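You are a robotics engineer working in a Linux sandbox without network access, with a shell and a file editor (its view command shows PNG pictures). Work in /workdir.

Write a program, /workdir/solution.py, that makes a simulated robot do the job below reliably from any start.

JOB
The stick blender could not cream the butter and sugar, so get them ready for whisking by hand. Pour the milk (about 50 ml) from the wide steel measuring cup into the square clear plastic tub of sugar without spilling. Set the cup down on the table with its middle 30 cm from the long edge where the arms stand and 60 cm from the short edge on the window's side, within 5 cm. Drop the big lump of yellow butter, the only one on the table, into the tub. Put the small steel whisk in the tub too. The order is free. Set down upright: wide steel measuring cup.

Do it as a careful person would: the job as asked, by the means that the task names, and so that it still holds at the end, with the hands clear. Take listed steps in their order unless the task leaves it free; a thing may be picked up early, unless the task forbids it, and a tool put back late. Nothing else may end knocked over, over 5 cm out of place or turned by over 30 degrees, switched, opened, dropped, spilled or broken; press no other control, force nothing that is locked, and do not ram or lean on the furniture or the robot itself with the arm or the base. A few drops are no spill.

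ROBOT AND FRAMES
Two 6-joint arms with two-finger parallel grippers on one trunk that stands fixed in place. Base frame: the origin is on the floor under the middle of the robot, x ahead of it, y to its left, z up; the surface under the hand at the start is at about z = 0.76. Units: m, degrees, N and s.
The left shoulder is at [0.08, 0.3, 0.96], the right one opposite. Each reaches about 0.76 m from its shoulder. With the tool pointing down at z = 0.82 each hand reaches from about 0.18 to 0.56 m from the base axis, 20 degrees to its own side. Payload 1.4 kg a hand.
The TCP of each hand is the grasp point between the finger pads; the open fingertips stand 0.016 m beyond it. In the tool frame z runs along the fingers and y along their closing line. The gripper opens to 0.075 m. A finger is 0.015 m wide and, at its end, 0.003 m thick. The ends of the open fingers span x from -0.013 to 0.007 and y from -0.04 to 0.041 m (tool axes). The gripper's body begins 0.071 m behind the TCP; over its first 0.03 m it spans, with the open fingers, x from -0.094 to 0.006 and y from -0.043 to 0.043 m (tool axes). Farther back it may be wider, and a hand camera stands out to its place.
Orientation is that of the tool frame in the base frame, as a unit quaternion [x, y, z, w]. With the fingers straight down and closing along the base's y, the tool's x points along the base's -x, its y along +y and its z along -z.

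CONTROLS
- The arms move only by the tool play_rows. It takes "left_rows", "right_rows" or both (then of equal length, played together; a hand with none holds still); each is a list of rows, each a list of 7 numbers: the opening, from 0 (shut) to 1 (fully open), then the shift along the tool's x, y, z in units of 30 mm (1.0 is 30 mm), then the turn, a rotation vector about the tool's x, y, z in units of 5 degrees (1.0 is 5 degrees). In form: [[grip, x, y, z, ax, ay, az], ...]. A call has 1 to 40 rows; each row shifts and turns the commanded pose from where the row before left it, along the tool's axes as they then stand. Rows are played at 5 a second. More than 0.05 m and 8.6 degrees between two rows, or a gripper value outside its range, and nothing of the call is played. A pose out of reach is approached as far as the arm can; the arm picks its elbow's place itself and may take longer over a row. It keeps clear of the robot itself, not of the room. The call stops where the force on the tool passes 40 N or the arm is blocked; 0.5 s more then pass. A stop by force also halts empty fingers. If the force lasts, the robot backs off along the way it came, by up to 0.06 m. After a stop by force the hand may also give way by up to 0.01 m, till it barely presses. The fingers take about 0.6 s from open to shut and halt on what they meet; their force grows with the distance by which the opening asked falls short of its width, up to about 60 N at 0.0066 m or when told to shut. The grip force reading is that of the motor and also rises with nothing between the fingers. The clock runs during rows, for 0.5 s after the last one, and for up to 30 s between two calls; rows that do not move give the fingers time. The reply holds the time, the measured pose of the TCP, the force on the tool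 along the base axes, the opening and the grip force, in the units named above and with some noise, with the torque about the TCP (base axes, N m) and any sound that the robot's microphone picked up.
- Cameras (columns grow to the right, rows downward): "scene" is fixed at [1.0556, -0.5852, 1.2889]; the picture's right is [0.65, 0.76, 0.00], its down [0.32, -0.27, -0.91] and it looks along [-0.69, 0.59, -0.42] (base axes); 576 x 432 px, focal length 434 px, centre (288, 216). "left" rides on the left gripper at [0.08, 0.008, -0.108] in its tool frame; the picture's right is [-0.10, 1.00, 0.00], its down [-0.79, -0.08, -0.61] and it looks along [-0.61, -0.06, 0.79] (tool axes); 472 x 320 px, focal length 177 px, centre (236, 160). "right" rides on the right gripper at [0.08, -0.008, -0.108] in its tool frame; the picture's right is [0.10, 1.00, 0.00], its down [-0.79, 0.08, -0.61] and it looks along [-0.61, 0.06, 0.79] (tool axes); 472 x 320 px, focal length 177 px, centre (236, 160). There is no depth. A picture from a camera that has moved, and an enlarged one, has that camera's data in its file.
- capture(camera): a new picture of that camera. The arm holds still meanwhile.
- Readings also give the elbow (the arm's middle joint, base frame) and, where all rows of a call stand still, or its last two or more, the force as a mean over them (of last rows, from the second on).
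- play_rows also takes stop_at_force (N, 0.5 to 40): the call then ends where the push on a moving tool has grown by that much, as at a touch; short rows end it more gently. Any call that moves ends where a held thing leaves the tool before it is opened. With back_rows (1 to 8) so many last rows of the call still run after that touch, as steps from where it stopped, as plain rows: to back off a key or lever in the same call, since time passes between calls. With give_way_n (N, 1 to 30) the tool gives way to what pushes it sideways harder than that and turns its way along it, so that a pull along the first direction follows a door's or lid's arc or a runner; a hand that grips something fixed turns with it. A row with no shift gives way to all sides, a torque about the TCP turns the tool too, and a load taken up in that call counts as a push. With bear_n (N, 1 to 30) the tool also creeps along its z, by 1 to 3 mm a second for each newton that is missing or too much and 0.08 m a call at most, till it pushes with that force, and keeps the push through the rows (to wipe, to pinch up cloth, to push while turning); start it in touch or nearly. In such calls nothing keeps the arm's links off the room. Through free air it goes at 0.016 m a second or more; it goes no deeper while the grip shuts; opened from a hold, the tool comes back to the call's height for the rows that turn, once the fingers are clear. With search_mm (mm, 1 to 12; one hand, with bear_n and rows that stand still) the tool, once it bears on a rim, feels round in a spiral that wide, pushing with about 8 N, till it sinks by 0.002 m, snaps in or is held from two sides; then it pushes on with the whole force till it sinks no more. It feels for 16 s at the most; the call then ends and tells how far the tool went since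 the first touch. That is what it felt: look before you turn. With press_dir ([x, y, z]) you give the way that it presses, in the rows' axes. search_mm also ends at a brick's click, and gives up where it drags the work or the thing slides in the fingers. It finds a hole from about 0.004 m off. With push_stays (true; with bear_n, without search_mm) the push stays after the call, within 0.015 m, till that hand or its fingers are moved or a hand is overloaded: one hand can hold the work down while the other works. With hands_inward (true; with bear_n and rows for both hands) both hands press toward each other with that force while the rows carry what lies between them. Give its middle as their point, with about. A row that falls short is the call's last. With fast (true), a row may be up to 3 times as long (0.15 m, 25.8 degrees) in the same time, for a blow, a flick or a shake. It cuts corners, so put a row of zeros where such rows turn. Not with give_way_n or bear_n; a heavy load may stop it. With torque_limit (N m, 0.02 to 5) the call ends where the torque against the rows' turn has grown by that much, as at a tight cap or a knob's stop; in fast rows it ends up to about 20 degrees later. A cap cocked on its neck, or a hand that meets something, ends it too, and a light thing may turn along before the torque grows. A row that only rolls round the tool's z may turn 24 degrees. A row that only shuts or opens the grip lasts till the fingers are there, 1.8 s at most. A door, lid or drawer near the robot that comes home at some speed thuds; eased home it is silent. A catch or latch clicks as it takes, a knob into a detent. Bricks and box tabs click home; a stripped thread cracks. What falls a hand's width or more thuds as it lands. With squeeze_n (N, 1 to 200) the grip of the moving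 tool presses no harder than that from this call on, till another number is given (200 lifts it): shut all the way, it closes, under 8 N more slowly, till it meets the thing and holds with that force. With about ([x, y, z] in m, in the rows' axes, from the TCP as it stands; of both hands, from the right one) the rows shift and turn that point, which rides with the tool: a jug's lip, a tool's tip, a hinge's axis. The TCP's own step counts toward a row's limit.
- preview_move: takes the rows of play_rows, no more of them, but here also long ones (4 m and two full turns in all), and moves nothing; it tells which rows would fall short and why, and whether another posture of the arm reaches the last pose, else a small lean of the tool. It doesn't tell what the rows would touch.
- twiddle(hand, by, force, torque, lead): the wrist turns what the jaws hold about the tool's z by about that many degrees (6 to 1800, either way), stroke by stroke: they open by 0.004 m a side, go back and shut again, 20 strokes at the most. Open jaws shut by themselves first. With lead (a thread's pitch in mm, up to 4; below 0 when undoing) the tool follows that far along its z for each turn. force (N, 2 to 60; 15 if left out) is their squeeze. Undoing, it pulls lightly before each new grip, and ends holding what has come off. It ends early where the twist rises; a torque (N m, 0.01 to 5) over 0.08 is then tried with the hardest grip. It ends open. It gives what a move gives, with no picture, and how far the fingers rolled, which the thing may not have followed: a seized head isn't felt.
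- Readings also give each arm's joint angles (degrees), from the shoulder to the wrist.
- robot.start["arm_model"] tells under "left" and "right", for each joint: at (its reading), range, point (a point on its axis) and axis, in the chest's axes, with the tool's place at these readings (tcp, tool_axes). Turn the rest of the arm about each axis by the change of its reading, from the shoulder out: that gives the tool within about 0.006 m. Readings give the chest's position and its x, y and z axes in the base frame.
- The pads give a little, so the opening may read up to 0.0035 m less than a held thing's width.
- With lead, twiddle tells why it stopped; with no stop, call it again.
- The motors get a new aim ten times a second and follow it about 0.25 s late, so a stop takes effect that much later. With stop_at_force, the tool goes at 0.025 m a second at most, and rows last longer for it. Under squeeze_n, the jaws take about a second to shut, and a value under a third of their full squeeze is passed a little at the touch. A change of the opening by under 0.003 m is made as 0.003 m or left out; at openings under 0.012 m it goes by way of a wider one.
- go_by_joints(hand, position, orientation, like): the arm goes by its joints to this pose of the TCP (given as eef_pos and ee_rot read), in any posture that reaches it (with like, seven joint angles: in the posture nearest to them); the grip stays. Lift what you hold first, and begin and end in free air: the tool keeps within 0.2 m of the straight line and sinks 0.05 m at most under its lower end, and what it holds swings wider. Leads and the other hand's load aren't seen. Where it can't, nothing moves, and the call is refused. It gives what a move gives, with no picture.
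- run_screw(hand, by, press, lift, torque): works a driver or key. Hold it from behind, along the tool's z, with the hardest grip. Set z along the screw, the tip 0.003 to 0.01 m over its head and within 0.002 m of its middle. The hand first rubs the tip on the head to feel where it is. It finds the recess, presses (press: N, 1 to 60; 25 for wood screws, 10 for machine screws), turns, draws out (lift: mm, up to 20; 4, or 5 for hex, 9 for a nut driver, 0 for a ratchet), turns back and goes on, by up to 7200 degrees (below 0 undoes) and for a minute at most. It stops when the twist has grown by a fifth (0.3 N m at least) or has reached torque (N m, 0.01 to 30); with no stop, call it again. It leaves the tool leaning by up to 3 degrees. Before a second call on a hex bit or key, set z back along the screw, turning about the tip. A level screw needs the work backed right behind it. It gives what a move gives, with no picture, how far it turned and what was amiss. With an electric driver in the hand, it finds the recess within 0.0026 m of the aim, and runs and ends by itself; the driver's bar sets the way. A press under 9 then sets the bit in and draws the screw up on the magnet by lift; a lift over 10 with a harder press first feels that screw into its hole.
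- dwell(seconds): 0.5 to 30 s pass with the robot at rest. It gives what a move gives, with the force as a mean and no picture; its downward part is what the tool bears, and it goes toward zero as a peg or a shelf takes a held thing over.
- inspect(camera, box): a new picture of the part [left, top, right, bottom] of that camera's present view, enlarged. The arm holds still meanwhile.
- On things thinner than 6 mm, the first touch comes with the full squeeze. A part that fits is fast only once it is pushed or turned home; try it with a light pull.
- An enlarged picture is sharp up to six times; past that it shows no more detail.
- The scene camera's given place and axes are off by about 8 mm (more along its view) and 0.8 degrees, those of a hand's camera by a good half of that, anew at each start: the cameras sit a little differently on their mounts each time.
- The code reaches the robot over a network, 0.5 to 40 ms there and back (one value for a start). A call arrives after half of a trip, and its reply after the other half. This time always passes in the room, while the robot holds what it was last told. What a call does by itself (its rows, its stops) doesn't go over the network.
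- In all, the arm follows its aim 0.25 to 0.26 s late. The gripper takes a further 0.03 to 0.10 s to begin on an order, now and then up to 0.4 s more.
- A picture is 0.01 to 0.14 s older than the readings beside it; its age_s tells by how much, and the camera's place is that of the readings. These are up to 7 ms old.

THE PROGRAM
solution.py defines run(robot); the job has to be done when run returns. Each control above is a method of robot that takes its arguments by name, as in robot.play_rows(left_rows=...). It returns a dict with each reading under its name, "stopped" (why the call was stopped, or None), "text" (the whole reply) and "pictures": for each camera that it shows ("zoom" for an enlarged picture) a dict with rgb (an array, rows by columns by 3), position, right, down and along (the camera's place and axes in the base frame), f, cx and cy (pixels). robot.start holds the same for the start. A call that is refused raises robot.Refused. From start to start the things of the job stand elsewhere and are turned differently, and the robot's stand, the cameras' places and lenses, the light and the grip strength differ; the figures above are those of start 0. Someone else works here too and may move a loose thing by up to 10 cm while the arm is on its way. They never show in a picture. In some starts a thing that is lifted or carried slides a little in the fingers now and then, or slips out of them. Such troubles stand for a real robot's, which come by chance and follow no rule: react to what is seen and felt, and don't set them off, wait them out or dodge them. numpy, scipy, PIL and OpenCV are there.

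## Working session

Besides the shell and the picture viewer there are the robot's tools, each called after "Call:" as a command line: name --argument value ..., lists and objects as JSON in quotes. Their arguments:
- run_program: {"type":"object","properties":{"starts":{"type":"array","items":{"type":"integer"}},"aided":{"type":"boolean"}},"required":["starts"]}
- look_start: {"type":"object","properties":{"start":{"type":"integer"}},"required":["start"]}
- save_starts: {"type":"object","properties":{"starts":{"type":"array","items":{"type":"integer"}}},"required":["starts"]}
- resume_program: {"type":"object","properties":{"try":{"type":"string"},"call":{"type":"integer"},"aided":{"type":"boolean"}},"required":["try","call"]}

Start 0 reads:
time: 0.0
left_eef_pos: [0.3984, 0.3026, 0.8854]
left_ee_rot: [0.0, 1.0, 0.002, 0.004]
left_contact_force: [-1.0, 0.5, -0.3]
left_torque: [0.02, 0.01, 0.0]
left_width: 0.075
left_grasp_force: 0.0
left_joint angles: [-0.3, 26.6, 0.0, 93.3, 59.7, 90.2, -0.3]
left_elbow: [0.198, 0.3011, 1.1959]
right_eef_pos: [0.3969, -0.3028, 0.8843]
right_ee_rot: [0.0, 1.0, -0.003, 0.0]
right_contact_force: [0.1, 0.0, 0.3]
right_torque: [-0.02, 0.02, 0.04]
right_width: 0.075
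right_grasp_force: 0.0
right_joint angles: [-0.3, 26.7, 0.0, 93.4, 59.8, 90.3, -0.3]
right_elbow: [0.199, -0.301, 1.1959]
chest position: [0.0002, -0.0, 0.9601]
chest axes: [[1.0, 0.0, 0.0], [0.0, 1.0, 0.0], [0.0, 0.0, 1.0]]
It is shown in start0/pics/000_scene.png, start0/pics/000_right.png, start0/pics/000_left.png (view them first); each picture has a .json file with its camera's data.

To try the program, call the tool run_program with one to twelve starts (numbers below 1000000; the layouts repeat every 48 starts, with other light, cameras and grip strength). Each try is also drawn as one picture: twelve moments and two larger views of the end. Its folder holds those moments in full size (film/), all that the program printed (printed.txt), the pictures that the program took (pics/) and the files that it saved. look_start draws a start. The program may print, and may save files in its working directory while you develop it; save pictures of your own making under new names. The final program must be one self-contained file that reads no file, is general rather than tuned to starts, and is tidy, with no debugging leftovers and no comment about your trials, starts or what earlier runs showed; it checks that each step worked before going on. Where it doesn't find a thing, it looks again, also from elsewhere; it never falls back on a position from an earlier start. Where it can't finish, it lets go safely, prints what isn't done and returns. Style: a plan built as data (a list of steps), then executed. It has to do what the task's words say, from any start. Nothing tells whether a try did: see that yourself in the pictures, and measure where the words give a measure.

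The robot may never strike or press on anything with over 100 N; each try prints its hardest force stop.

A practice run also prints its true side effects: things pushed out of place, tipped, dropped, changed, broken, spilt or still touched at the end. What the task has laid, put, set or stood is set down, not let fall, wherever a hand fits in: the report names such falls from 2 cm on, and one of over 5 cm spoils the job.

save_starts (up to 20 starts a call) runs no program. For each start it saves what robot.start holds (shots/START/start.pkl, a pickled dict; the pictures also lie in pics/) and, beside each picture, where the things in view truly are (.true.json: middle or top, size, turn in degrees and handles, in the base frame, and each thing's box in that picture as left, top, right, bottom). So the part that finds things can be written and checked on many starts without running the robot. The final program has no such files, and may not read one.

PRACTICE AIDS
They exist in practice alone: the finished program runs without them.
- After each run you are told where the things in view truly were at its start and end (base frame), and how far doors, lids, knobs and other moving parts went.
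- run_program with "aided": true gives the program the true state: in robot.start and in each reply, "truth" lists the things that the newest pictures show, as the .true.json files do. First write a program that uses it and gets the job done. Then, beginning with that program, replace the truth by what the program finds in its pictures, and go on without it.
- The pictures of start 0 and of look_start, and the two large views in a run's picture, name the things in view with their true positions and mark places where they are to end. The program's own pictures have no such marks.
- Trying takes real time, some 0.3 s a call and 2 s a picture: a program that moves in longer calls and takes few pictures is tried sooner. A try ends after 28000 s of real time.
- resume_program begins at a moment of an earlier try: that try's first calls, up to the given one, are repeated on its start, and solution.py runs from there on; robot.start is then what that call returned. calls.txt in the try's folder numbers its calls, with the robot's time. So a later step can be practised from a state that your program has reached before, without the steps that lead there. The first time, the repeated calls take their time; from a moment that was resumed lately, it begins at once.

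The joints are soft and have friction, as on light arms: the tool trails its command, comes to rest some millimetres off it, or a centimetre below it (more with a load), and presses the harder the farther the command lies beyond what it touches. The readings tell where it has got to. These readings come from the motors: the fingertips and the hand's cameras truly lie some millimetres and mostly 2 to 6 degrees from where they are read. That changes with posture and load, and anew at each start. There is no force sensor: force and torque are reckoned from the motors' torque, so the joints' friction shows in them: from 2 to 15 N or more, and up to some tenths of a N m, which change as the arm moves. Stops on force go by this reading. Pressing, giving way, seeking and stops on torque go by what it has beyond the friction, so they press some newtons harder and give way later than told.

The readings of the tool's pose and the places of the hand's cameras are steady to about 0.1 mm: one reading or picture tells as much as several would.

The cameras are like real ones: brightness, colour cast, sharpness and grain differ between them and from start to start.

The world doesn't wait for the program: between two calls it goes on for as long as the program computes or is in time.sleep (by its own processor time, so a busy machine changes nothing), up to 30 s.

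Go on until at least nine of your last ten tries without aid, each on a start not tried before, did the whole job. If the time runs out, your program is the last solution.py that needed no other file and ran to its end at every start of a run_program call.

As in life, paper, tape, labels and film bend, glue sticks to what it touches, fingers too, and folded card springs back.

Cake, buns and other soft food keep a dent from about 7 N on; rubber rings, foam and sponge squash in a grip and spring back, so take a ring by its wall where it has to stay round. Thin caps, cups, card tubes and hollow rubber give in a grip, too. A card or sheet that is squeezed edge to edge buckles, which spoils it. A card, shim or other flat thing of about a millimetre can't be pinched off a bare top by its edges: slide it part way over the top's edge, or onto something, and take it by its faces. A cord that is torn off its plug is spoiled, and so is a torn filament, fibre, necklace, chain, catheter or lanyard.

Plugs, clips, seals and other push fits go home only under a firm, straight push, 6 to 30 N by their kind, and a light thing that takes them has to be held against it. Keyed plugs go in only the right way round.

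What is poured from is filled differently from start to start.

```bash
cd /workdir; ls -laR . | head -50; cat start0/pics/*.json; nproc; free -g; python -V; pip list 2>/dev/null
```

```text
.:
total 16
drwxr-xr-x  4 agent agent 4096 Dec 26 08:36 .
drwxr-xr-x 22 root  root  4096 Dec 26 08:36 ..
drwxr-xr-x  2 agent agent 4096 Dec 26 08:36 pics
drwxr-xr-x  3 agent agent 4096 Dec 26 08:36 start0

./pics:
total 8
drwxr-xr-x 2 agent agent 4096 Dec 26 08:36 .
drwxr-xr-x 4 agent agent 4096 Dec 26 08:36 ..

./start0:
total 12
drwxr-xr-x 3 agent agent 4096 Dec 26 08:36 .
drwxr-xr-x 4 agent agent 4096 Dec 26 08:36 ..
drwxr-xr-x 2 agent agent 4096 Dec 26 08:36 pics

./start0/pics:
total 880
drwxr-xr-x 2 agent agent   4096 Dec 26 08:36 .
drwxr-xr-x 3 agent agent   4096 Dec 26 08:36 ..
-rw-r--r-- 1 agent agent    198 Jan  1  1970 000_left.json
-rw-r--r-- 1 agent agent 202688 Jan  1  1970 000_left.png
-rw-r--r-- 1 agent agent    198 Jan  1  1970 000_right.json
-rw-r--r-- 1 agent agent 235495 Jan  1  1970 000_right.png
-rw-r--r-- 1 agent agent    198 Jan  1  1970 000_scene.json
-rw-r--r-- 1 agent agent 436029 Jan  1  1970 000_scene.png
{"position": [0.3172, 0.3111, 0.9921], "right": [0.0975, 0.9952, 0.0034], "down": [0.7827, -0.0788, 0.6173], "along": [0.6147, -0.0575, -0.7867], "f": 177.3, "cx": 236.0, "cy": 160.0, "age_s": 0.02}{"position": [0.3171, -0.3104, 0.992], "right": [-0.0981, 0.9951, -0.0067], "down": [0.787, 0.0817, 0.6115], "along": [0.6091, 0.0546, -0.7912], "f": 177.3, "cx": 236.0, "cy": 160.0, "age_s": 0.038}{"position": [1.0556, -0.5852, 1.2889], "right": [0.6472, 0.7623, 0.0], "down": [0.3215, -0.2729, -0.9067], "along": [-0.6912, 0.5868, -0.4217], "f": 434.2, "cx": 288.0, "cy": 216.0, "age_s": 0.049}2
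               total        used        free      shared  buff/cache   available
Mem:               3           0           3           0           0           3
Swap:              0           0           0
Python 3.13.15
```

View /workdir/start0/pics/000_scene.png

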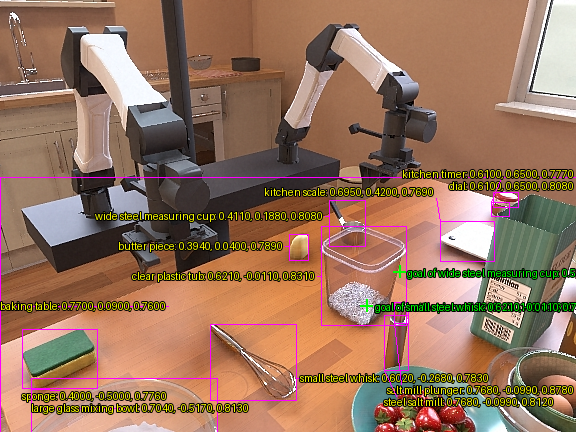

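View /workdir/start0/pics/000_right.png

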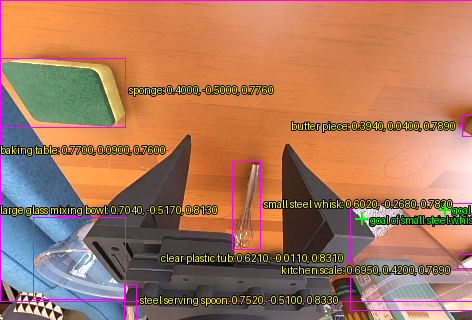

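View /workdir/start0/pics/000_left.png

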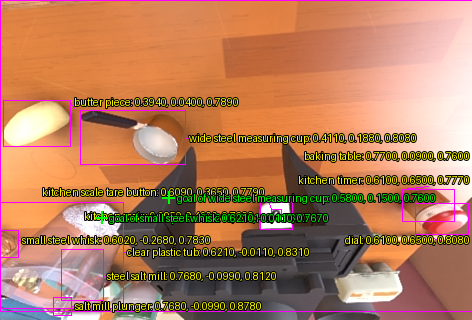

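Call:
save_starts --starts '[0,1,2,3,4,5,6,7,8,9,10,11,12,13,14,15,16,17,18,19]'

```text
shots/0: start.pkl, pics/000_scene.true.json, pics/000_right.true.json, pics/000_left.true.json
shots/1: start.pkl, pics/000_scene.true.json, pics/000_right.true.json, pics/000_left.true.json
shots/2: start.pkl, pics/000_scene.true.json, pics/000_right.true.json, pics/000_left.true.json
shots/3: start.pkl, pics/000_scene.true.json, pics/000_right.true.json, pics/000_left.true.json
shots/4: start.pkl, pics/000_scene.true.json, pics/000_right.true.json, pics/000_left.true.json
shots/5: start.pkl, pics/000_scene.true.json, pics/000_right.true.json, pics/000_left.true.json
shots/6: start.pkl, pics/000_scene.true.json, pics/000_right.true.json, pics/000_left.true.json
shots/7: start.pkl, pics/000_scene.true.json, pics/000_right.true.json, pics/000_left.true.json
shots/8: start.pkl, pics/000_scene.true.json, pics/000_right.true.json, pics/000_left.true.json
shots/9: start.pkl, pics/000_scene.true.json, pics/000_right.true.json, pics/000_left.true.json
shots/10: start.pkl, pics/000_scene.true.json, pics/000_right.true.json, pics/000_left.true.json
shots/11: start.pkl, pics/000_scene.true.json, pics/000_right.true.json, pics/000_left.true.json
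shots/12: start.pkl, pics/000_scene.true.json, pics/000_right.true.json, pics/000_left.true.json
shots/13: start.pkl, pics/000_scene.true.json, pics/000_right.true.json, pics/000_left.true.json
shots/14: start.pkl, pics/000_scene.true.json, pics/000_right.true.json, pics/000_left.true.json
shots/15: start.pkl, pics/000_scene.true.json, pics/000_right.true.json, pics/000_left.true.json
shots/16: start.pkl, pics/000_scene.true.json, pics/000_right.true.json, pics/000_left.true.json
shots/17: start.pkl, pics/000_scene.true.json, pics/000_right.true.json, pics/000_left.true.json
shots/18: start.pkl, pics/000_scene.true.json, pics/000_right.true.json, pics/000_left.true.json
shots/19: start.pkl, pics/000_scene.true.json, pics/000_right.true.json, pics/000_left.true.json
```

Call:
save_starts --starts '[20,21,22,23,24,25,26,27,28,29,30,31,32,33,34,35]'

```text
shots/20: start.pkl, pics/000_scene.true.json, pics/000_right.true.json, pics/000_left.true.json
shots/21: start.pkl, pics/000_scene.true.json, pics/000_right.true.json, pics/000_left.true.json
shots/22: start.pkl, pics/000_scene.true.json, pics/000_right.true.json, pics/000_left.true.json
shots/23: start.pkl, pics/000_scene.true.json, pics/000_right.true.json, pics/000_left.true.json
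shots/24: start.pkl, pics/000_scene.true.json, pics/000_right.true.json, pics/000_left.true.json
shots/25: start.pkl, pics/000_scene.true.json, pics/000_right.true.json, pics/000_left.true.json
shots/26: start.pkl, pics/000_scene.true.json, pics/000_right.true.json, pics/000_left.true.json
shots/27: start.pkl, pics/000_scene.true.json, pics/000_right.true.json, pics/000_left.true.json
shots/28: start.pkl, pics/000_scene.true.json, pics/000_right.true.json, pics/000_left.true.json
shots/29: start.pkl, pics/000_scene.true.json, pics/000_right.true.json, pics/000_left.true.json
shots/30: start.pkl, pics/000_scene.true.json, pics/000_right.true.json, pics/000_left.true.json
shots/31: start.pkl, pics/000_scene.true.json, pics/000_right.true.json, pics/000_left.true.json
shots/32: start.pkl, pics/000_scene.true.json, pics/000_right.true.json, pics/000_left.true.json
shots/33: start.pkl, pics/000_scene.true.json, pics/000_right.true.json, pics/000_left.true.json
shots/34: start.pkl, pics/000_scene.true.json, pics/000_right.true.json, pics/000_left.true.json
shots/35: start.pkl, pics/000_scene.true.json, pics/000_right.true.json, pics/000_left.true.json
```

```bash
cd /workdir; ls shots/0 shots/0/pics; cat shots/0/pics/000_scene.true.json; python -c "
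import pickle
d=pickle.load(open('shots/0/start.pkl','rb'))
for k,v in d.items():
    if k=='pictures':
        for c,p in v.items(): print(c,{a:(b if a!='rgb' else b.shape) for a,b in p.items()})
    else: print(k,repr(v))
"
```

```text
shots/0:
pics
start.pkl

shots/0/pics:
000_left.json
000_left.png
000_left.true.json
000_right.json
000_right.png
000_right.true.json
000_scene.json
000_scene.png
000_scene.true.json
{"time_s": 0.0, "things": [{"name": "butter piece", "centre": [0.394, 0.04, 0.789], "size": [0.037, 0.055, 0.058], "yaw": -161.0, "tilt": 0, "foot_top_z": [0.76, 0.818], "box": [289, 234, 308, 260]}, {"name": "clear plastic tub", "centre": [0.621, -0.011, 0.831], "size": [0.121, 0.121, 0.142], "yaw": 4.0, "tilt": 0, "foot_top_z": [0.76, 0.902], "box": [321, 226, 406, 325]}, {"name": "wide steel measuring cup", "centre": [0.411, 0.188, 0.808], "size": [0.058, 0.1, 0.097], "yaw": -75.0, "tilt": 0, "foot_top_z": [0.76, 0.857], "box": [329, 200, 365, 246]}, {"name": "baking table", "top": [0.77, 0.09, 0.76], "size": [1.24, 0.94], "yaw": -90.0, "box": [0, 177, 576, 432]}, {"name": "small steel whisk", "centre": [0.602, -0.268, 0.783], "size": [0.222, 0.046, 0.048], "yaw": -1.0, "tilt": 1, "foot_top_z": [0.758, 0.808], "box": [210, 324, 296, 400]}, {"name": "sponge", "centre": [0.4, -0.5, 0.776], "corners": [[0.43, -0.545, 0.763], [0.43, -0.455, 0.763], [0.37, -0.455, 0.763], [0.37, -0.545, 0.789]], "top_z": 0.792, "box": [22, 329, 97, 388]}, {"name": "kitchen scale tare button", "centre": [0.609, 0.365, 0.779], "handles": [[0.609, 0.365, 0.781]], "moves": "slides", "axis": [0.0, 0.0, -1.0], "now": -0.0, "shut_open": [0.0, 0.002]}, {"name": "kitchen scale", "centre": [0.695, 0.42, 0.769], "size": [0.17, 0.22, 0.018], "yaw": -90.0, "tilt": 0, "foot_top_z": [0.76,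 0.778], "box": [440, 221, 494, 261]}, {"name": "large glass mixing bowl", "centre": [0.704, -0.517, 0.813], "size": [0.217, 0.212, 0.106], "yaw": -90.0, "tilt": 0, "foot_top_z": [0.76, 0.866], "box": [31, 378, 217, 432]}, {"name": "steel serving spoon", "centre": [0.752, -0.51, 0.833], "size": [0.245, 0.04, 0.013], "yaw": -173.0, "tilt": 33, "foot_top_z": [0.759, 0.907]}, {"name": "dial", "centre": [0.61, 0.65, 0.808], "moves": "turns", "axis": [0.0, 0.0, -1.0], "pivot": [0.61, 0.65, 0.799], "now": 0.0, "shut_open": [0.0, 355.0], "box": [493, 192, 518, 207]}, {"name": "kitchen timer", "centre": [0.61, 0.65, 0.777], "size": [0.062, 0.062, 0.034], "yaw": -90.0, "tilt": 0, "foot_top_z": [0.76, 0.794], "box": [491, 202, 509, 216]}, {"name": "salt mill plunger", "centre": [0.768, -0.099, 0.878], "handles": [[0.768, -0.099, 0.891]], "moves": "slides", "axis": [0.0, 0.0, -1.0], "now": -0.0, "shut_open": [0.0, 0.016], "box": [394, 302, 408, 323]}, {"name": "steel salt mill", "centre": [0.768, -0.099, 0.812], "size": [0.027, 0.027, 0.105], "yaw": -90.0, "tilt": 0, "foot_top_z": [0.76, 0.865], "box": [384, 315, 408, 370]}]}stopped None
text 'time: 0.0\nleft_eef_pos: [0.3984, 0.3026, 0.8854]\nleft_ee_rot: [0.0, 1.0, 0.002, 0.004]\nleft_contact_force: [-1.0, 0.5, -0.3]\nleft_torque: [0.02, 0.01, 0.0]\nleft_width: 0.075\nleft_grasp_force: 0.0\nleft_joint angles: [-0.3, 26.6, 0.0, 93.3, 59.7, 90.2, -0.3]\nleft_elbow: [0.198, 0.3011, 1.1959]\nright_eef_pos: [0.3969, -0.3028, 0.8843]\nright_ee_rot: [0.0, 1.0, -0.003, 0.0]\nright_contact_force: [0.1, 0.0, 0.3]\nright_torque: [-0.02, 0.02, 0.04]\nright_width: 0.075\nright_grasp_force: 0.0\nright_joint angles: [-0.3, 26.7, 0.0, 93.4, 59.8, 90.3, -0.3]\nright_elbow: [0.199, -0.301, 1.1959]\nchest position: [0.0002, -0.0, 0.9601]\nchest axes: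 [[1.0, 0.0, 0.0], [0.0, 1.0, 0.0], [0.0, 0.0, 1.0]]'
time 0.0
left_eef_pos [0.3984, 0.3026, 0.8854]
left_ee_rot [0.0, 1.0, 0.002, 0.004]
left_contact_force [-1.0, 0.5, -0.3]
left_torque [0.02, 0.01, 0.0]
left_width 0.075
left_grasp_force 0.0
left_joint angles [-0.3, 26.6, 0.0, 93.3, 59.7, 90.2, -0.3]
left_elbow [0.198, 0.3011, 1.1959]
right_eef_pos [0.3969, -0.3028, 0.8843]
right_ee_rot [0.0, 1.0, -0.003, 0.0]
right_contact_force [0.1, 0.0, 0.3]
right_torque [-0.02, 0.02, 0.04]
right_width 0.075
right_grasp_force 0.0
right_joint angles [-0.3, 26.7, 0.0, 93.4, 59.8, 90.3, -0.3]
right_elbow [0.199, -0.301, 1.1959]
chest position [0.0002, -0.0, 0.9601]
chest axes [[1.0, 0.0, 0.0], [0.0, 1.0, 0.0], [0.0, 0.0, 1.0]]
scene {'position': array([ 1.0556, -0.5852,  1.2889]), 'right': array([0.6472, 0.7623, 0.    ]), 'down': array([ 0.3215, -0.2729, -0.9067]), 'along': array([-0.6912,  0.5868, -0.4217]), 'f': 434.2, 'cx': 288.0, 'cy': 216.0, 'age_s': 0.049, 'rgb': (432, 576, 3)}
right {'position': array([ 0.3171, -0.3104,  0.992 ]), 'right': array([-0.0981,  0.9951, -0.0067]), 'down': array([0.787 , 0.0817, 0.6115]), 'along': array([ 0.6091,  0.0546, -0.7912]), 'f': 177.3, 'cx': 236.0, 'cy': 160.0, 'age_s': 0.038, 'rgb': (320, 472, 3)}
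left {'position': array([0.3172, 0.3111, 0.9921]), 'right': array([0.0975, 0.9952, 0.0034]), 'down': array([ 0.7827, -0.0788,  0.6173]), 'along': array([ 0.6147, -0.0575, -0.7867]), 'f': 177.3, 'cx': 236.0, 'cy': 160.0, 'age_s': 0.02, 'rgb': (320, 472, 3)}
arm_model {'left': {'at': [-0.28, 26.62, 0.0, 93.26, 59.7, 90.18, -0.27], 'range': [[-148.0, 173.0], [-88.0, 118.0], [0.0, 0.0], [2.0, 175.0], [-88.0, 88.0], [2.0, 178.0], [-118.0, 118.0]], 'point': [[0.06, 0.3, -0.0409], [0.08, 0.3001, 0.0], [0.08, 0.3001, 0.0], [0.1983, 0.3006, 0.236], [0.4406, 0.3018, 0.166], [0.4806, 0.302, 0.0923], [0.4414, 0.302, 0.0567]], 'axis': [[0.0, 0.0, -1.0], [-0.0048, 1.0, 0.0], [0.0, 0.0, 0.0], [-0.0048, 1.0, 0.0], [-0.0048, 1.0, 0.0], [1.0, 0.0048, 0.0073], [-0.0073, -0.0032, 1.0]], 'slides': [False, False, False, False, False, False, False], 'tcp': [0.3984, 0.3024, -0.0746], 'tool_axes': [[-1.0, -0.0001, -0.0073], [-0.0001, 1.0, 0.0032], [0.0073, 0.0032, -1.0]]}, 'right': {'at': [-0.28, 26.75, 0.0, 93.39, 59.82, 90.34, -0.32], 'range': [[-148.0, 173.0], [-88.0, 118.0], [0.0, 0.0], [2.0, 175.0], [-88.0, 88.0], [2.0, 178.0], [-118.0, 118.0]], 'point': [[0.06, -0.3, -0.0409], [0.08, -0.3001, 0.0], [0.08, -0.3001, 0.0], [0.1988, -0.3006, 0.2357], [0.4408, -0.3018, 0.1646], [0.4804, -0.302, 0.0906], [0.4409, -0.3021, 0.0553]], 'axis': [[0.0, 0.0, 1.0], [0.0049, 1.0, 0.0], [0.0, 0.0, 0.0], [0.0049, 1.0, 0.0], [0.0049, 1.0, 0.0], [-1.0, 0.0049, -0.0006], [0.0005, -0.006, -1.0]], 'slides': [False, False, False, False, False, False, False], 'tcp': [0.3969, -0.3029, -0.0757], 'tool_axes': [[-1.0, -0.0008, -0.0005], [-0.0008, 1.0, -0.006], [0.0005, -0.006, -1.0]]}}
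```

```bash
cd /workdir; mkdir -p dev v; cat > dev/tab.py <<'E'
import json,pickle,glob,os
for s in range(48):
    if not os.path.exists(f'shots/{s}'): continue
    T={}
    for c in ['scene','left','right']:
        for t in json.load(open(f'shots/{s}/pics/000_{c}.true.json'))['things']:
            T.setdefault(t['name'],t)
    d=pickle.load(open(f'shots/{s}/start.pkl','rb'))
    o=f'{s:2d} '
    for n in ['butter piece','clear plastic tub','wide steel measuring cup','small steel whisk']:
        t=T.get(n)
        o+=f"| {n.split()[-1][:3]} {t['centre'][0]:.3f} {t['centre'][1]:6.3f} {t['yaw']:5.0f} " if t else '| --- '
    t=T['baking table']
    o+=f"| {t['top']} {t['yaw']} {t['size']}"
    print(o)
    print('      ',[ (T[n]['size']) for n in ['butter piece','clear plastic tub','wide steel measuring cup','small steel whisk'] if n in T], d['pictures']['scene']['position'], d['pictures']['scene']['f'],d['pictures']['left']['f'])
E
python dev/tab.py
cat > dev/mont.py <<'E'
import sys,cv2,numpy as np
def mont(ims,cols,out,labels=None):
    h=max(i.shape[0] for i in ims);w=max(i.shape[1] for i in ims)
    rows=(len(ims)+cols-1)//cols
    M=np.zeros((rows*h,cols*w,3),np.uint8)
    for k,i in enumerate(ims):
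        i=i.copy()
        if i.ndim==2: i=cv2.cvtColor(i,cv2.COLOR_GRAY2BGR)
        if labels: cv2.putText(i,str(labels[k]),(4,16),0,0.5,(0,255,0),1)
        M[k//cols*h:k//cols*h+i.shape[0],k%cols*w:k%cols*w+i.shape[1]]=i
    cv2.imwrite(out,M)
if __name__=='__main__':
    out=sys.argv[1];cols=int(sys.argv[2])
    mont([cv2.imread(f) for f in sys.argv[3:]],cols,out,[f[-30:] for f in sys.argv[3:]])
E
python dev/mont.py v/a.png 3 shots/{0,1,2,3,4,5,6,7,8}/pics/000_scene.png
```

```text
 0 | pie 0.394  0.040  -161 | tub 0.621 -0.011     4 | cup 0.411  0.188   -75 | whi 0.602 -0.268    -1 | [0.77, 0.09, 0.76] -90.0 [1.24, 0.94]
       [[0.037, 0.055, 0.058], [0.121, 0.121, 0.142], [0.058, 0.1, 0.097], [0.222, 0.046, 0.048]] [ 1.0556 -0.5852  1.2889] 434.2 177.3
 1 | pie 0.417 -0.109  -175 | tub 0.597 -0.046  -129 | cup 0.404 -0.020    91 | whi 0.318 -0.321    48 | [0.72, 0.04, 0.76] -90.0 [1.24, 0.94]
       [[0.037, 0.055, 0.058], [0.121, 0.121, 0.142], [0.058, 0.1, 0.097], [0.222, 0.046, 0.048]] [0.8973 0.6051 1.1523] 562.8 177.3Traceback (most recent call last):
  File "/workdir/dev/tab.py", line 13, in <module>
    t=T['baking table']
      ~^^^^^^^^^^^^^^^^
KeyError: 'baking table'
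```

View /workdir/v/a.png

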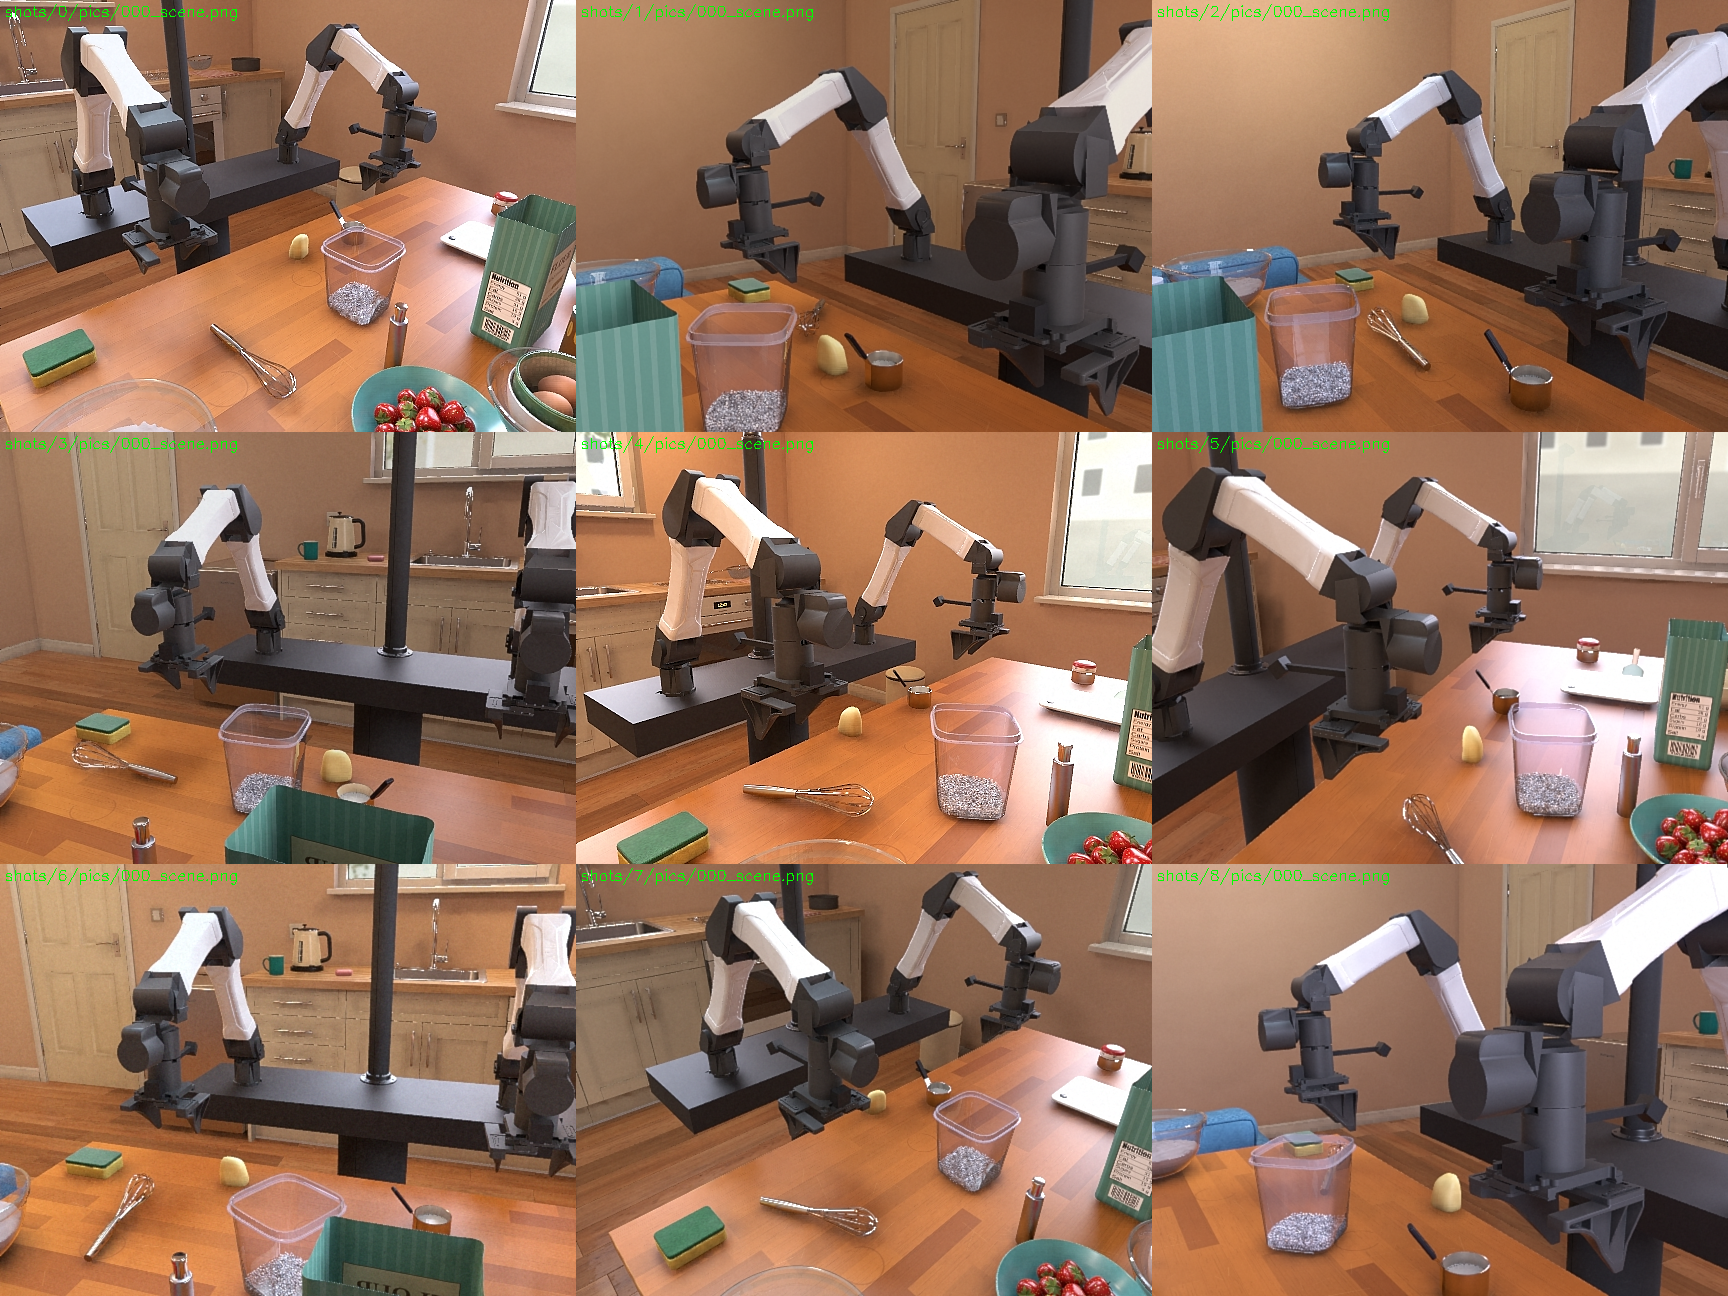

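```bash
cd /workdir; cat > dev/tab.py <<'E'
import json,pickle,glob,os
names=set()
for s in range(48):
    if not os.path.exists(f'shots/{s}'): continue
    T={}
    for c in ['scene','left','right']:
        for t in json.load(open(f'shots/{s}/pics/000_{c}.true.json'))['things']:
            T.setdefault(t['name'],t)
    names|=set(T)
    d=pickle.load(open(f'shots/{s}/start.pkl','rb'))
    o=f'{s:2d} '
    for n in ['butter piece','clear plastic tub','wide steel measuring cup','small steel whisk']:
        t=T.get(n)
        o+=f"| {n.split()[-1][:3]} {t['centre'][0]:.3f} {t['centre'][1]:6.3f} {t['yaw']:5.0f} " if t else '| ---                    '
    t=T.get('baking table')
    if t: o+=f"| {t['top']} {t['yaw']}"
    t=T.get('sponge')
    if t: o+=f"| sp {t['centre']}"
    o+=' '+str(d['pictures']['scene']['position'].round(2))+' '+str(d['pictures']['scene']['f'])
    print(o)
    S=[ (T[n]['size']) for n in ['butter piece','clear plastic tub','wide steel measuring cup','small steel whisk'] if n in T]
    if S!=[[0.037, 0.055, 0.058], [0.121, 0.121, 0.142], [0.058, 0.1, 0.097], [0.222, 0.046, 0.048]]: print('   ',S)
print(names)
E
python dev/tab.py; python dev/mont.py v/a.png 4 shots/{1,2,3,4,5,6,7,8}/pics/000_{right,left}.png
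```

```text
 0 | pie 0.394  0.040  -161 | tub 0.621 -0.011     4 | cup 0.411  0.188   -75 | whi 0.602 -0.268    -1 | [0.77, 0.09, 0.76] -90.0| sp [0.4, -0.5, 0.776] [ 1.06 -0.59  1.29] 434.2
 1 | pie 0.417 -0.109  -175 | tub 0.597 -0.046  -129 | cup 0.404 -0.020    91 | whi 0.318 -0.321    48 | [0.72, 0.04, 0.76] -90.0| sp [0.35, -0.55, 0.776] [0.9  0.61 1.15] 562.8
 2 | pie 0.394 -0.170  -147 | tub 0.659 -0.015  -109 | cup 0.427  0.165    31 | whi 0.482 -0.085   -94 | sp [0.4, -0.45, 0.776] [0.88 0.64 1.14] 497.6
 3 | pie 0.428  0.005  -150 | tub 0.540 -0.076     7 | cup 0.539  0.086   150 | whi 0.559 -0.356   -88 | sp [0.45, -0.5, 0.776] [1.22 0.27 1.23] 526.8
 4 | pie 0.325 -0.060   -94 | tub 0.644 -0.129    34 | cup 0.334  0.162   -40 | whi 0.452 -0.301    23 | [0.77, 0.09, 0.76] -90.0| sp [0.4, -0.5, 0.776] [ 0.92 -0.71  1.16] 435.6
 5 | pie 0.491 -0.022    12 | tub 0.648 -0.109    18 | cup 0.469  0.205   -69 | whi 0.547 -0.297   140 | [0.77, 0.09, 0.76] -90.0| sp [0.4, -0.5, 0.776] [ 0.77 -0.84  1.23] 521.7
 6 | pie 0.368 -0.206  -172 | tub 0.633 -0.013  -118 | cup 0.453  0.149    28 | whi 0.552 -0.336  -173 | sp [0.4, -0.5, 0.776] [1.25 0.19 1.28] 555.1
 7 | pie 0.315 -0.050   179 | tub 0.605 -0.074   -92 | cup 0.375  0.087   -84 | whi 0.498 -0.370    26 | [0.77, 0.04, 0.76] -90.0| sp [0.4, -0.55, 0.776] [ 0.97 -0.69  1.35] 443.8
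 8 | pie 0.302 -0.105    11 | tub 0.539 -0.110  -133 | cup 0.447  0.132    69 | whi 0.403 -0.358  -120 | sp [0.4, -0.55, 0.776] [0.8  0.68 1.15] 571.1
 9 | pie 0.448 -0.146  -104 | tub 0.601 -0.047    68 | cup 0.351  0.017  -137 | whi 0.453 -0.307   -62 | sp [0.4, -0.55, 0.776] [1.01 0.47 1.35] 587.0
10 | pie 0.282 -0.148  -126 | tub 0.550 -0.159   -79 | cup 0.296  0.155  -175 | whi 0.523 -0.302   171 | [0.72, 0.09, 0.76] -90.0| sp [0.35, -0.5, 0.776] [ 1.5  -0.36  1.41] 593.5
11 | pie 0.339 -0.112  -137 | tub 0.544 -0.212   166 | cup 0.298  0.142   144 | whi 0.336 -0.290   -68 | [0.72, 0.09, 0.76] -90.0| sp [0.35, -0.5, 0.776] [1.1  0.27 1.19] 525.7
12 | pie 0.397 -0.058    12 | tub 0.614 -0.023  -115 | cup 0.543  0.226    75 | whi 0.497 -0.276  -103 | [0.82, 0.14, 0.76] -90.0| sp [0.45, -0.45, 0.776] [ 1.26 -0.14  1.16] 560.0
13 | pie 0.442  0.066    49 | tub 0.645 -0.094   170 | cup 0.575  0.124  -150 | whi 0.346 -0.247   132 | [0.77, 0.14, 0.76] -90.0| sp [0.4, -0.45, 0.776] [ 1.18 -0.19  1.27] 532.8
14 | pie 0.314 -0.146    55 | tub 0.522 -0.144    47 | cup 0.394  0.123    98 | whi 0.502 -0.295   166 | sp [0.4, -0.55, 0.776] [1.17 0.34 1.15] 548.7
15 | pie 0.261 -0.182   167 | tub 0.603 -0.009  -169 | cup 0.437  0.205    26 | whi 0.406 -0.296    55 | [0.72, 0.09, 0.76] -90.0| sp [0.35, -0.5, 0.776] [ 1.14 -0.3   1.27] 540.1
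16 | pie 0.366 -0.179   -12 | tub 0.605 -0.037    83 | cup 0.448 -0.003   -90 | whi 0.575 -0.307   -64 | sp [0.35, -0.55, 0.776] [1.06 0.52 1.31] 593.5
17 | pie 0.429  0.080  -132 | tub 0.581 -0.053   112 | cup 0.502  0.200    78 | whi 0.382 -0.277    82 | [0.77, 0.14, 0.76] -90.0| sp [0.4, -0.45, 0.776] [1.1  0.29 1.33] 539.9
18 | pie 0.307 -0.043    62 | tub 0.646  0.006   -97 | cup 0.371  0.060  -145 | whi 0.598 -0.191   -51 | [0.77, 0.09, 0.76] -90.0| sp [0.4, -0.5, 0.776] [ 1.25 -0.25  1.16] 461.5
19 | pie 0.330 -0.171   111 | tub 0.589 -0.244    80 | cup 0.430  0.024    71 | whi 0.357 -0.371   -81 | sp [0.35, -0.55, 0.776] [1.53 0.08 1.44] 593.5
20 | pie 0.462 -0.054   -24 | tub 0.609  0.008   108 | cup 0.407  0.116  -178 | whi 0.519 -0.318   155 | [0.82, 0.14, 0.76] -90.0| sp [0.45, -0.45, 0.776] [ 1.22 -0.31  1.32] 507.7
21 | pie 0.261 -0.060    44 | tub 0.540 -0.050   -78 | cup 0.482  0.224    65 | whi 0.522 -0.276   -82 | [0.72, 0.09, 0.76] -90.0| sp [0.35, -0.5, 0.776] [ 1.06 -0.45  1.34] 463.7
22 | pie 0.307 -0.109   -19 | tub 0.624 -0.104     7 | cup 0.459  0.209   113 | whi 0.393 -0.282   163 | sp [0.35, -0.55, 0.776] [ 1.16 -0.12  1.31] 548.6
23 | pie 0.394 -0.093    -4 | tub 0.652 -0.175    62 | cup 0.541 -0.012   -24 | whi 0.422 -0.322    40 | [0.82, 0.04, 0.76] -90.0| sp [0.45, -0.55, 0.776] [ 1.24 -0.11  1.33] 593.5
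24 | pie 0.454 -0.281    29 | tub 0.620 -0.078    63 | cup 0.550  0.159    10 | whi 0.666 -0.282   -18 | [0.82, 0.04, 0.76] -90.0| sp [0.45, -0.55, 0.776] [ 1.36 -0.15  1.29] 511.9
25 | pie 0.344 -0.149   -45 | tub 0.571 -0.088   172 | cup 0.375  0.151  -105 | whi 0.571 -0.408    -2 | [0.77, 0.04, 0.76] -90.0| sp [0.4, -0.55, 0.776] [ 1.3  -0.25  1.23] 516.0
26 | pie 0.375 -0.084    73 | tub 0.621 -0.189    -4 | cup 0.461  0.071  -146 | whi 0.427 -0.330    23 | [0.77, 0.09, 0.76] -90.0| sp [0.4, -0.5, 0.776] [ 1.13 -0.48  1.23] 491.5
27 | pie 0.360 -0.074   174 | tub 0.525 -0.168   130 | cup 0.380  0.043    87 | whi 0.403 -0.384    55 | [0.77, 0.04, 0.76] -90.0| sp [0.4, -0.55, 0.776] [ 0.94 -0.76  1.2 ] 462.2
28 | pie 0.396 -0.257    71 | tub 0.523 -0.133  -105 | cup 0.445  0.060    11 | whi 0.582 -0.329   -52 | sp [0.4, -0.55, 0.776] [1.24 0.16 1.4 ] 538.4
29 | pie 0.370 -0.148  -156 | tub 0.630 -0.145  -107 | cup 0.424  0.119   168 | whi 0.414 -0.264    13 | sp [0.4, -0.45, 0.776] [1.19 0.17 1.24] 550.1
30 | pie 0.569 -0.203     8 | tub 0.611 -0.086   100 | cup 0.428  0.116    46 | whi 0.424 -0.300  -173 | [0.82, 0.04, 0.76] -90.0| sp [0.45, -0.55, 0.776] [ 1.2  -0.09  1.33] 592.0
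31 | pie 0.441  0.032    -2 | tub 0.620 -0.125    93 | cup 0.482  0.122    84 | whi 0.407 -0.114   -26 | [0.77, 0.14, 0.76] -90.0| sp [0.4, -0.45, 0.776] [ 1.1  -0.33  1.22] 490.0
32 | pie 0.329  0.014   -24 | tub 0.550 -0.110   -67 | cup 0.471  0.199   148 | whi 0.468 -0.302    36 | [0.77, 0.14, 0.76] -90.0| sp [0.4, -0.45, 0.776] [ 0.91 -0.72  1.21] 527.2
33 | pie 0.299 -0.171   -14 | tub 0.467 -0.091   159 | cup 0.427  0.155    92 | whi 0.504 -0.335    45 | sp [0.4, -0.55, 0.776] [ 1.2  -0.34  1.22] 493.7
34 | pie 0.253 -0.034    41 | tub 0.531 -0.065   -22 | cup 0.478  0.247   169 | whi 0.579 -0.280   -39 | sp [0.35, -0.5, 0.776] [1.2  0.36 1.17] 530.1
35 | pie 0.430 -0.111   -39 | tub 0.577 -0.135   113 | cup 0.299  0.022  -103 | whi 0.360 -0.273    11 | [0.72, 0.09, 0.76] -90.0| sp [0.35, -0.5, 0.776] [1.12 0.26 1.23] 548.0
{'silicone spatula', 'sponge', 'baking table', 'gold butter wrapper', 'kitchen timer', 'salt mill plunger', 'kitchen scale tare button', 'small steel whisk', 'butter piece', 'dial', 'steel serving spoon', 'steel salt mill', 'clear plastic tub', 'strawberry', 'large glass mixing bowl', 'kitchen scale', 'wide steel measuring cup'}
```

View /workdir/v/a.png

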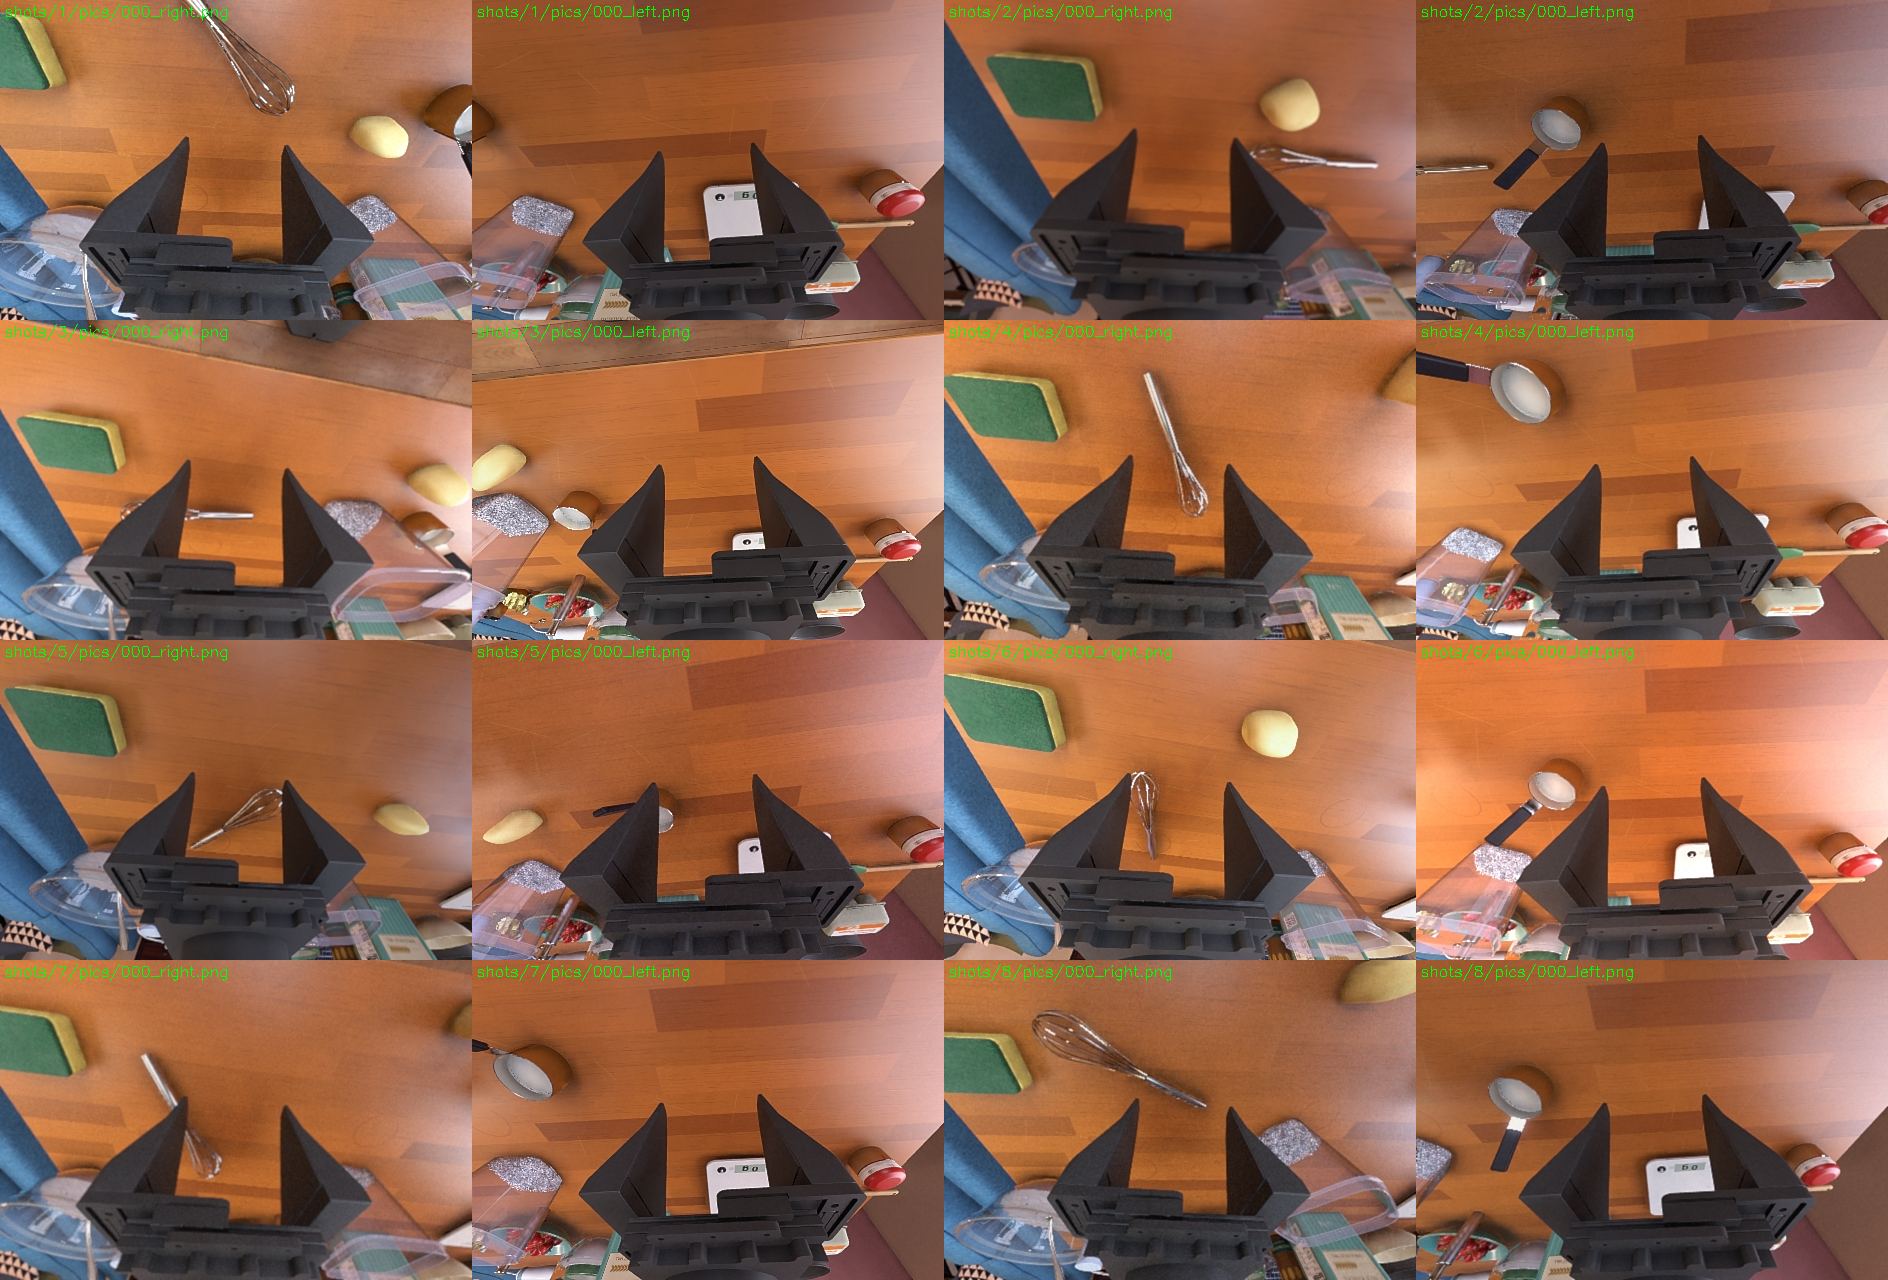

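Call:
look_start --start 3

```text
time: 0.0
left_eef_pos: [0.3971, 0.3026, 0.8857]
left_ee_rot: [0.001, 1.0, 0.003, 0.001]
left_contact_force: [0.5, -0.1, 0.3]
left_torque: [0.0, -0.04, 0.01]
left_width: 0.075
left_grasp_force: 0.1
left_joint angles: [-0.2, 26.7, 0.0, 93.2, 60.1, 90.3, -0.3]
left_elbow: [0.198, 0.3011, 1.196]
right_eef_pos: [0.3983, -0.2997, 0.8843]
right_ee_rot: [-0.005, 1.0, -0.003, 0.002]
right_contact_force: [-0.1, 0.4, 0.3]
right_torque: [-0.03, -0.01, -0.02]
right_width: 0.075
right_grasp_force: 0.2
right_joint angles: [0.3, 26.8, 0.0, 93.2, 59.7, 90.4, -0.3]
right_elbow: [0.1989, -0.2992, 1.196]
chest position: [-0.0, 0.0001, 0.96]
chest axes: [[1.0, 0.0, 0.0], [0.0, 1.0, 0.0], [0.0, 0.0, 1.0]]
pictures: runs/003_start3/pics/000_scene.png, runs/003_start3/pics/000_right.png, runs/003_start3/pics/000_left.png
```

```bash
cd /workdir; cat > dev/rect.py <<'E'
import pickle,cv2,numpy as np,json,sys
sys.path.insert(0,'dev')
from mont import mont
def proj(p,X):
    d=X-p['position']; z=d@p['along']
    return np.stack([p['cx']+p['f']*(d@p['right'])/z,p['cy']+p['f']*(d@p['down'])/z],-1),z
ims=[];L=[]
for s in [0,4,7,10]:
    d=pickle.load(open(f'shots/{s}/start.pkl','rb')); p=d['pictures']['scene']
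    xs=np.arange(0.1,1.0,0.002);ys=np.arange(-0.8,0.9,0.002)
    X=np.stack(list(np.meshgrid(xs,ys,indexing='ij'))+[np.full((len(xs),len(ys)),0.76)],-1)
    uv,z=proj(p,X); uv[z<0]=-1
    im=cv2.remap(p['rgb'][...,::-1].copy(),uv[...,0].astype('f4'),uv[...,1].astype('f4'),1)
    t=[t for t in json.load(open(f'shots/{s}/pics/000_scene.true.json'))['things'] if t['name']=='baking table'][0]['top']
    P=lambda x,y:(int((y+0.8)/0.002),int((x-0.1)/0.002))
    cv2.rectangle(im,P(t[0]-0.47,t[1]-0.62),P(t[0]+0.47,t[1]+0.62),(0,255,0),1)
    ims.append(im);L.append(s)
mont(ims,2,'v/a.png',L)
E
python dev/rect.py
```

```text
(no output)
```

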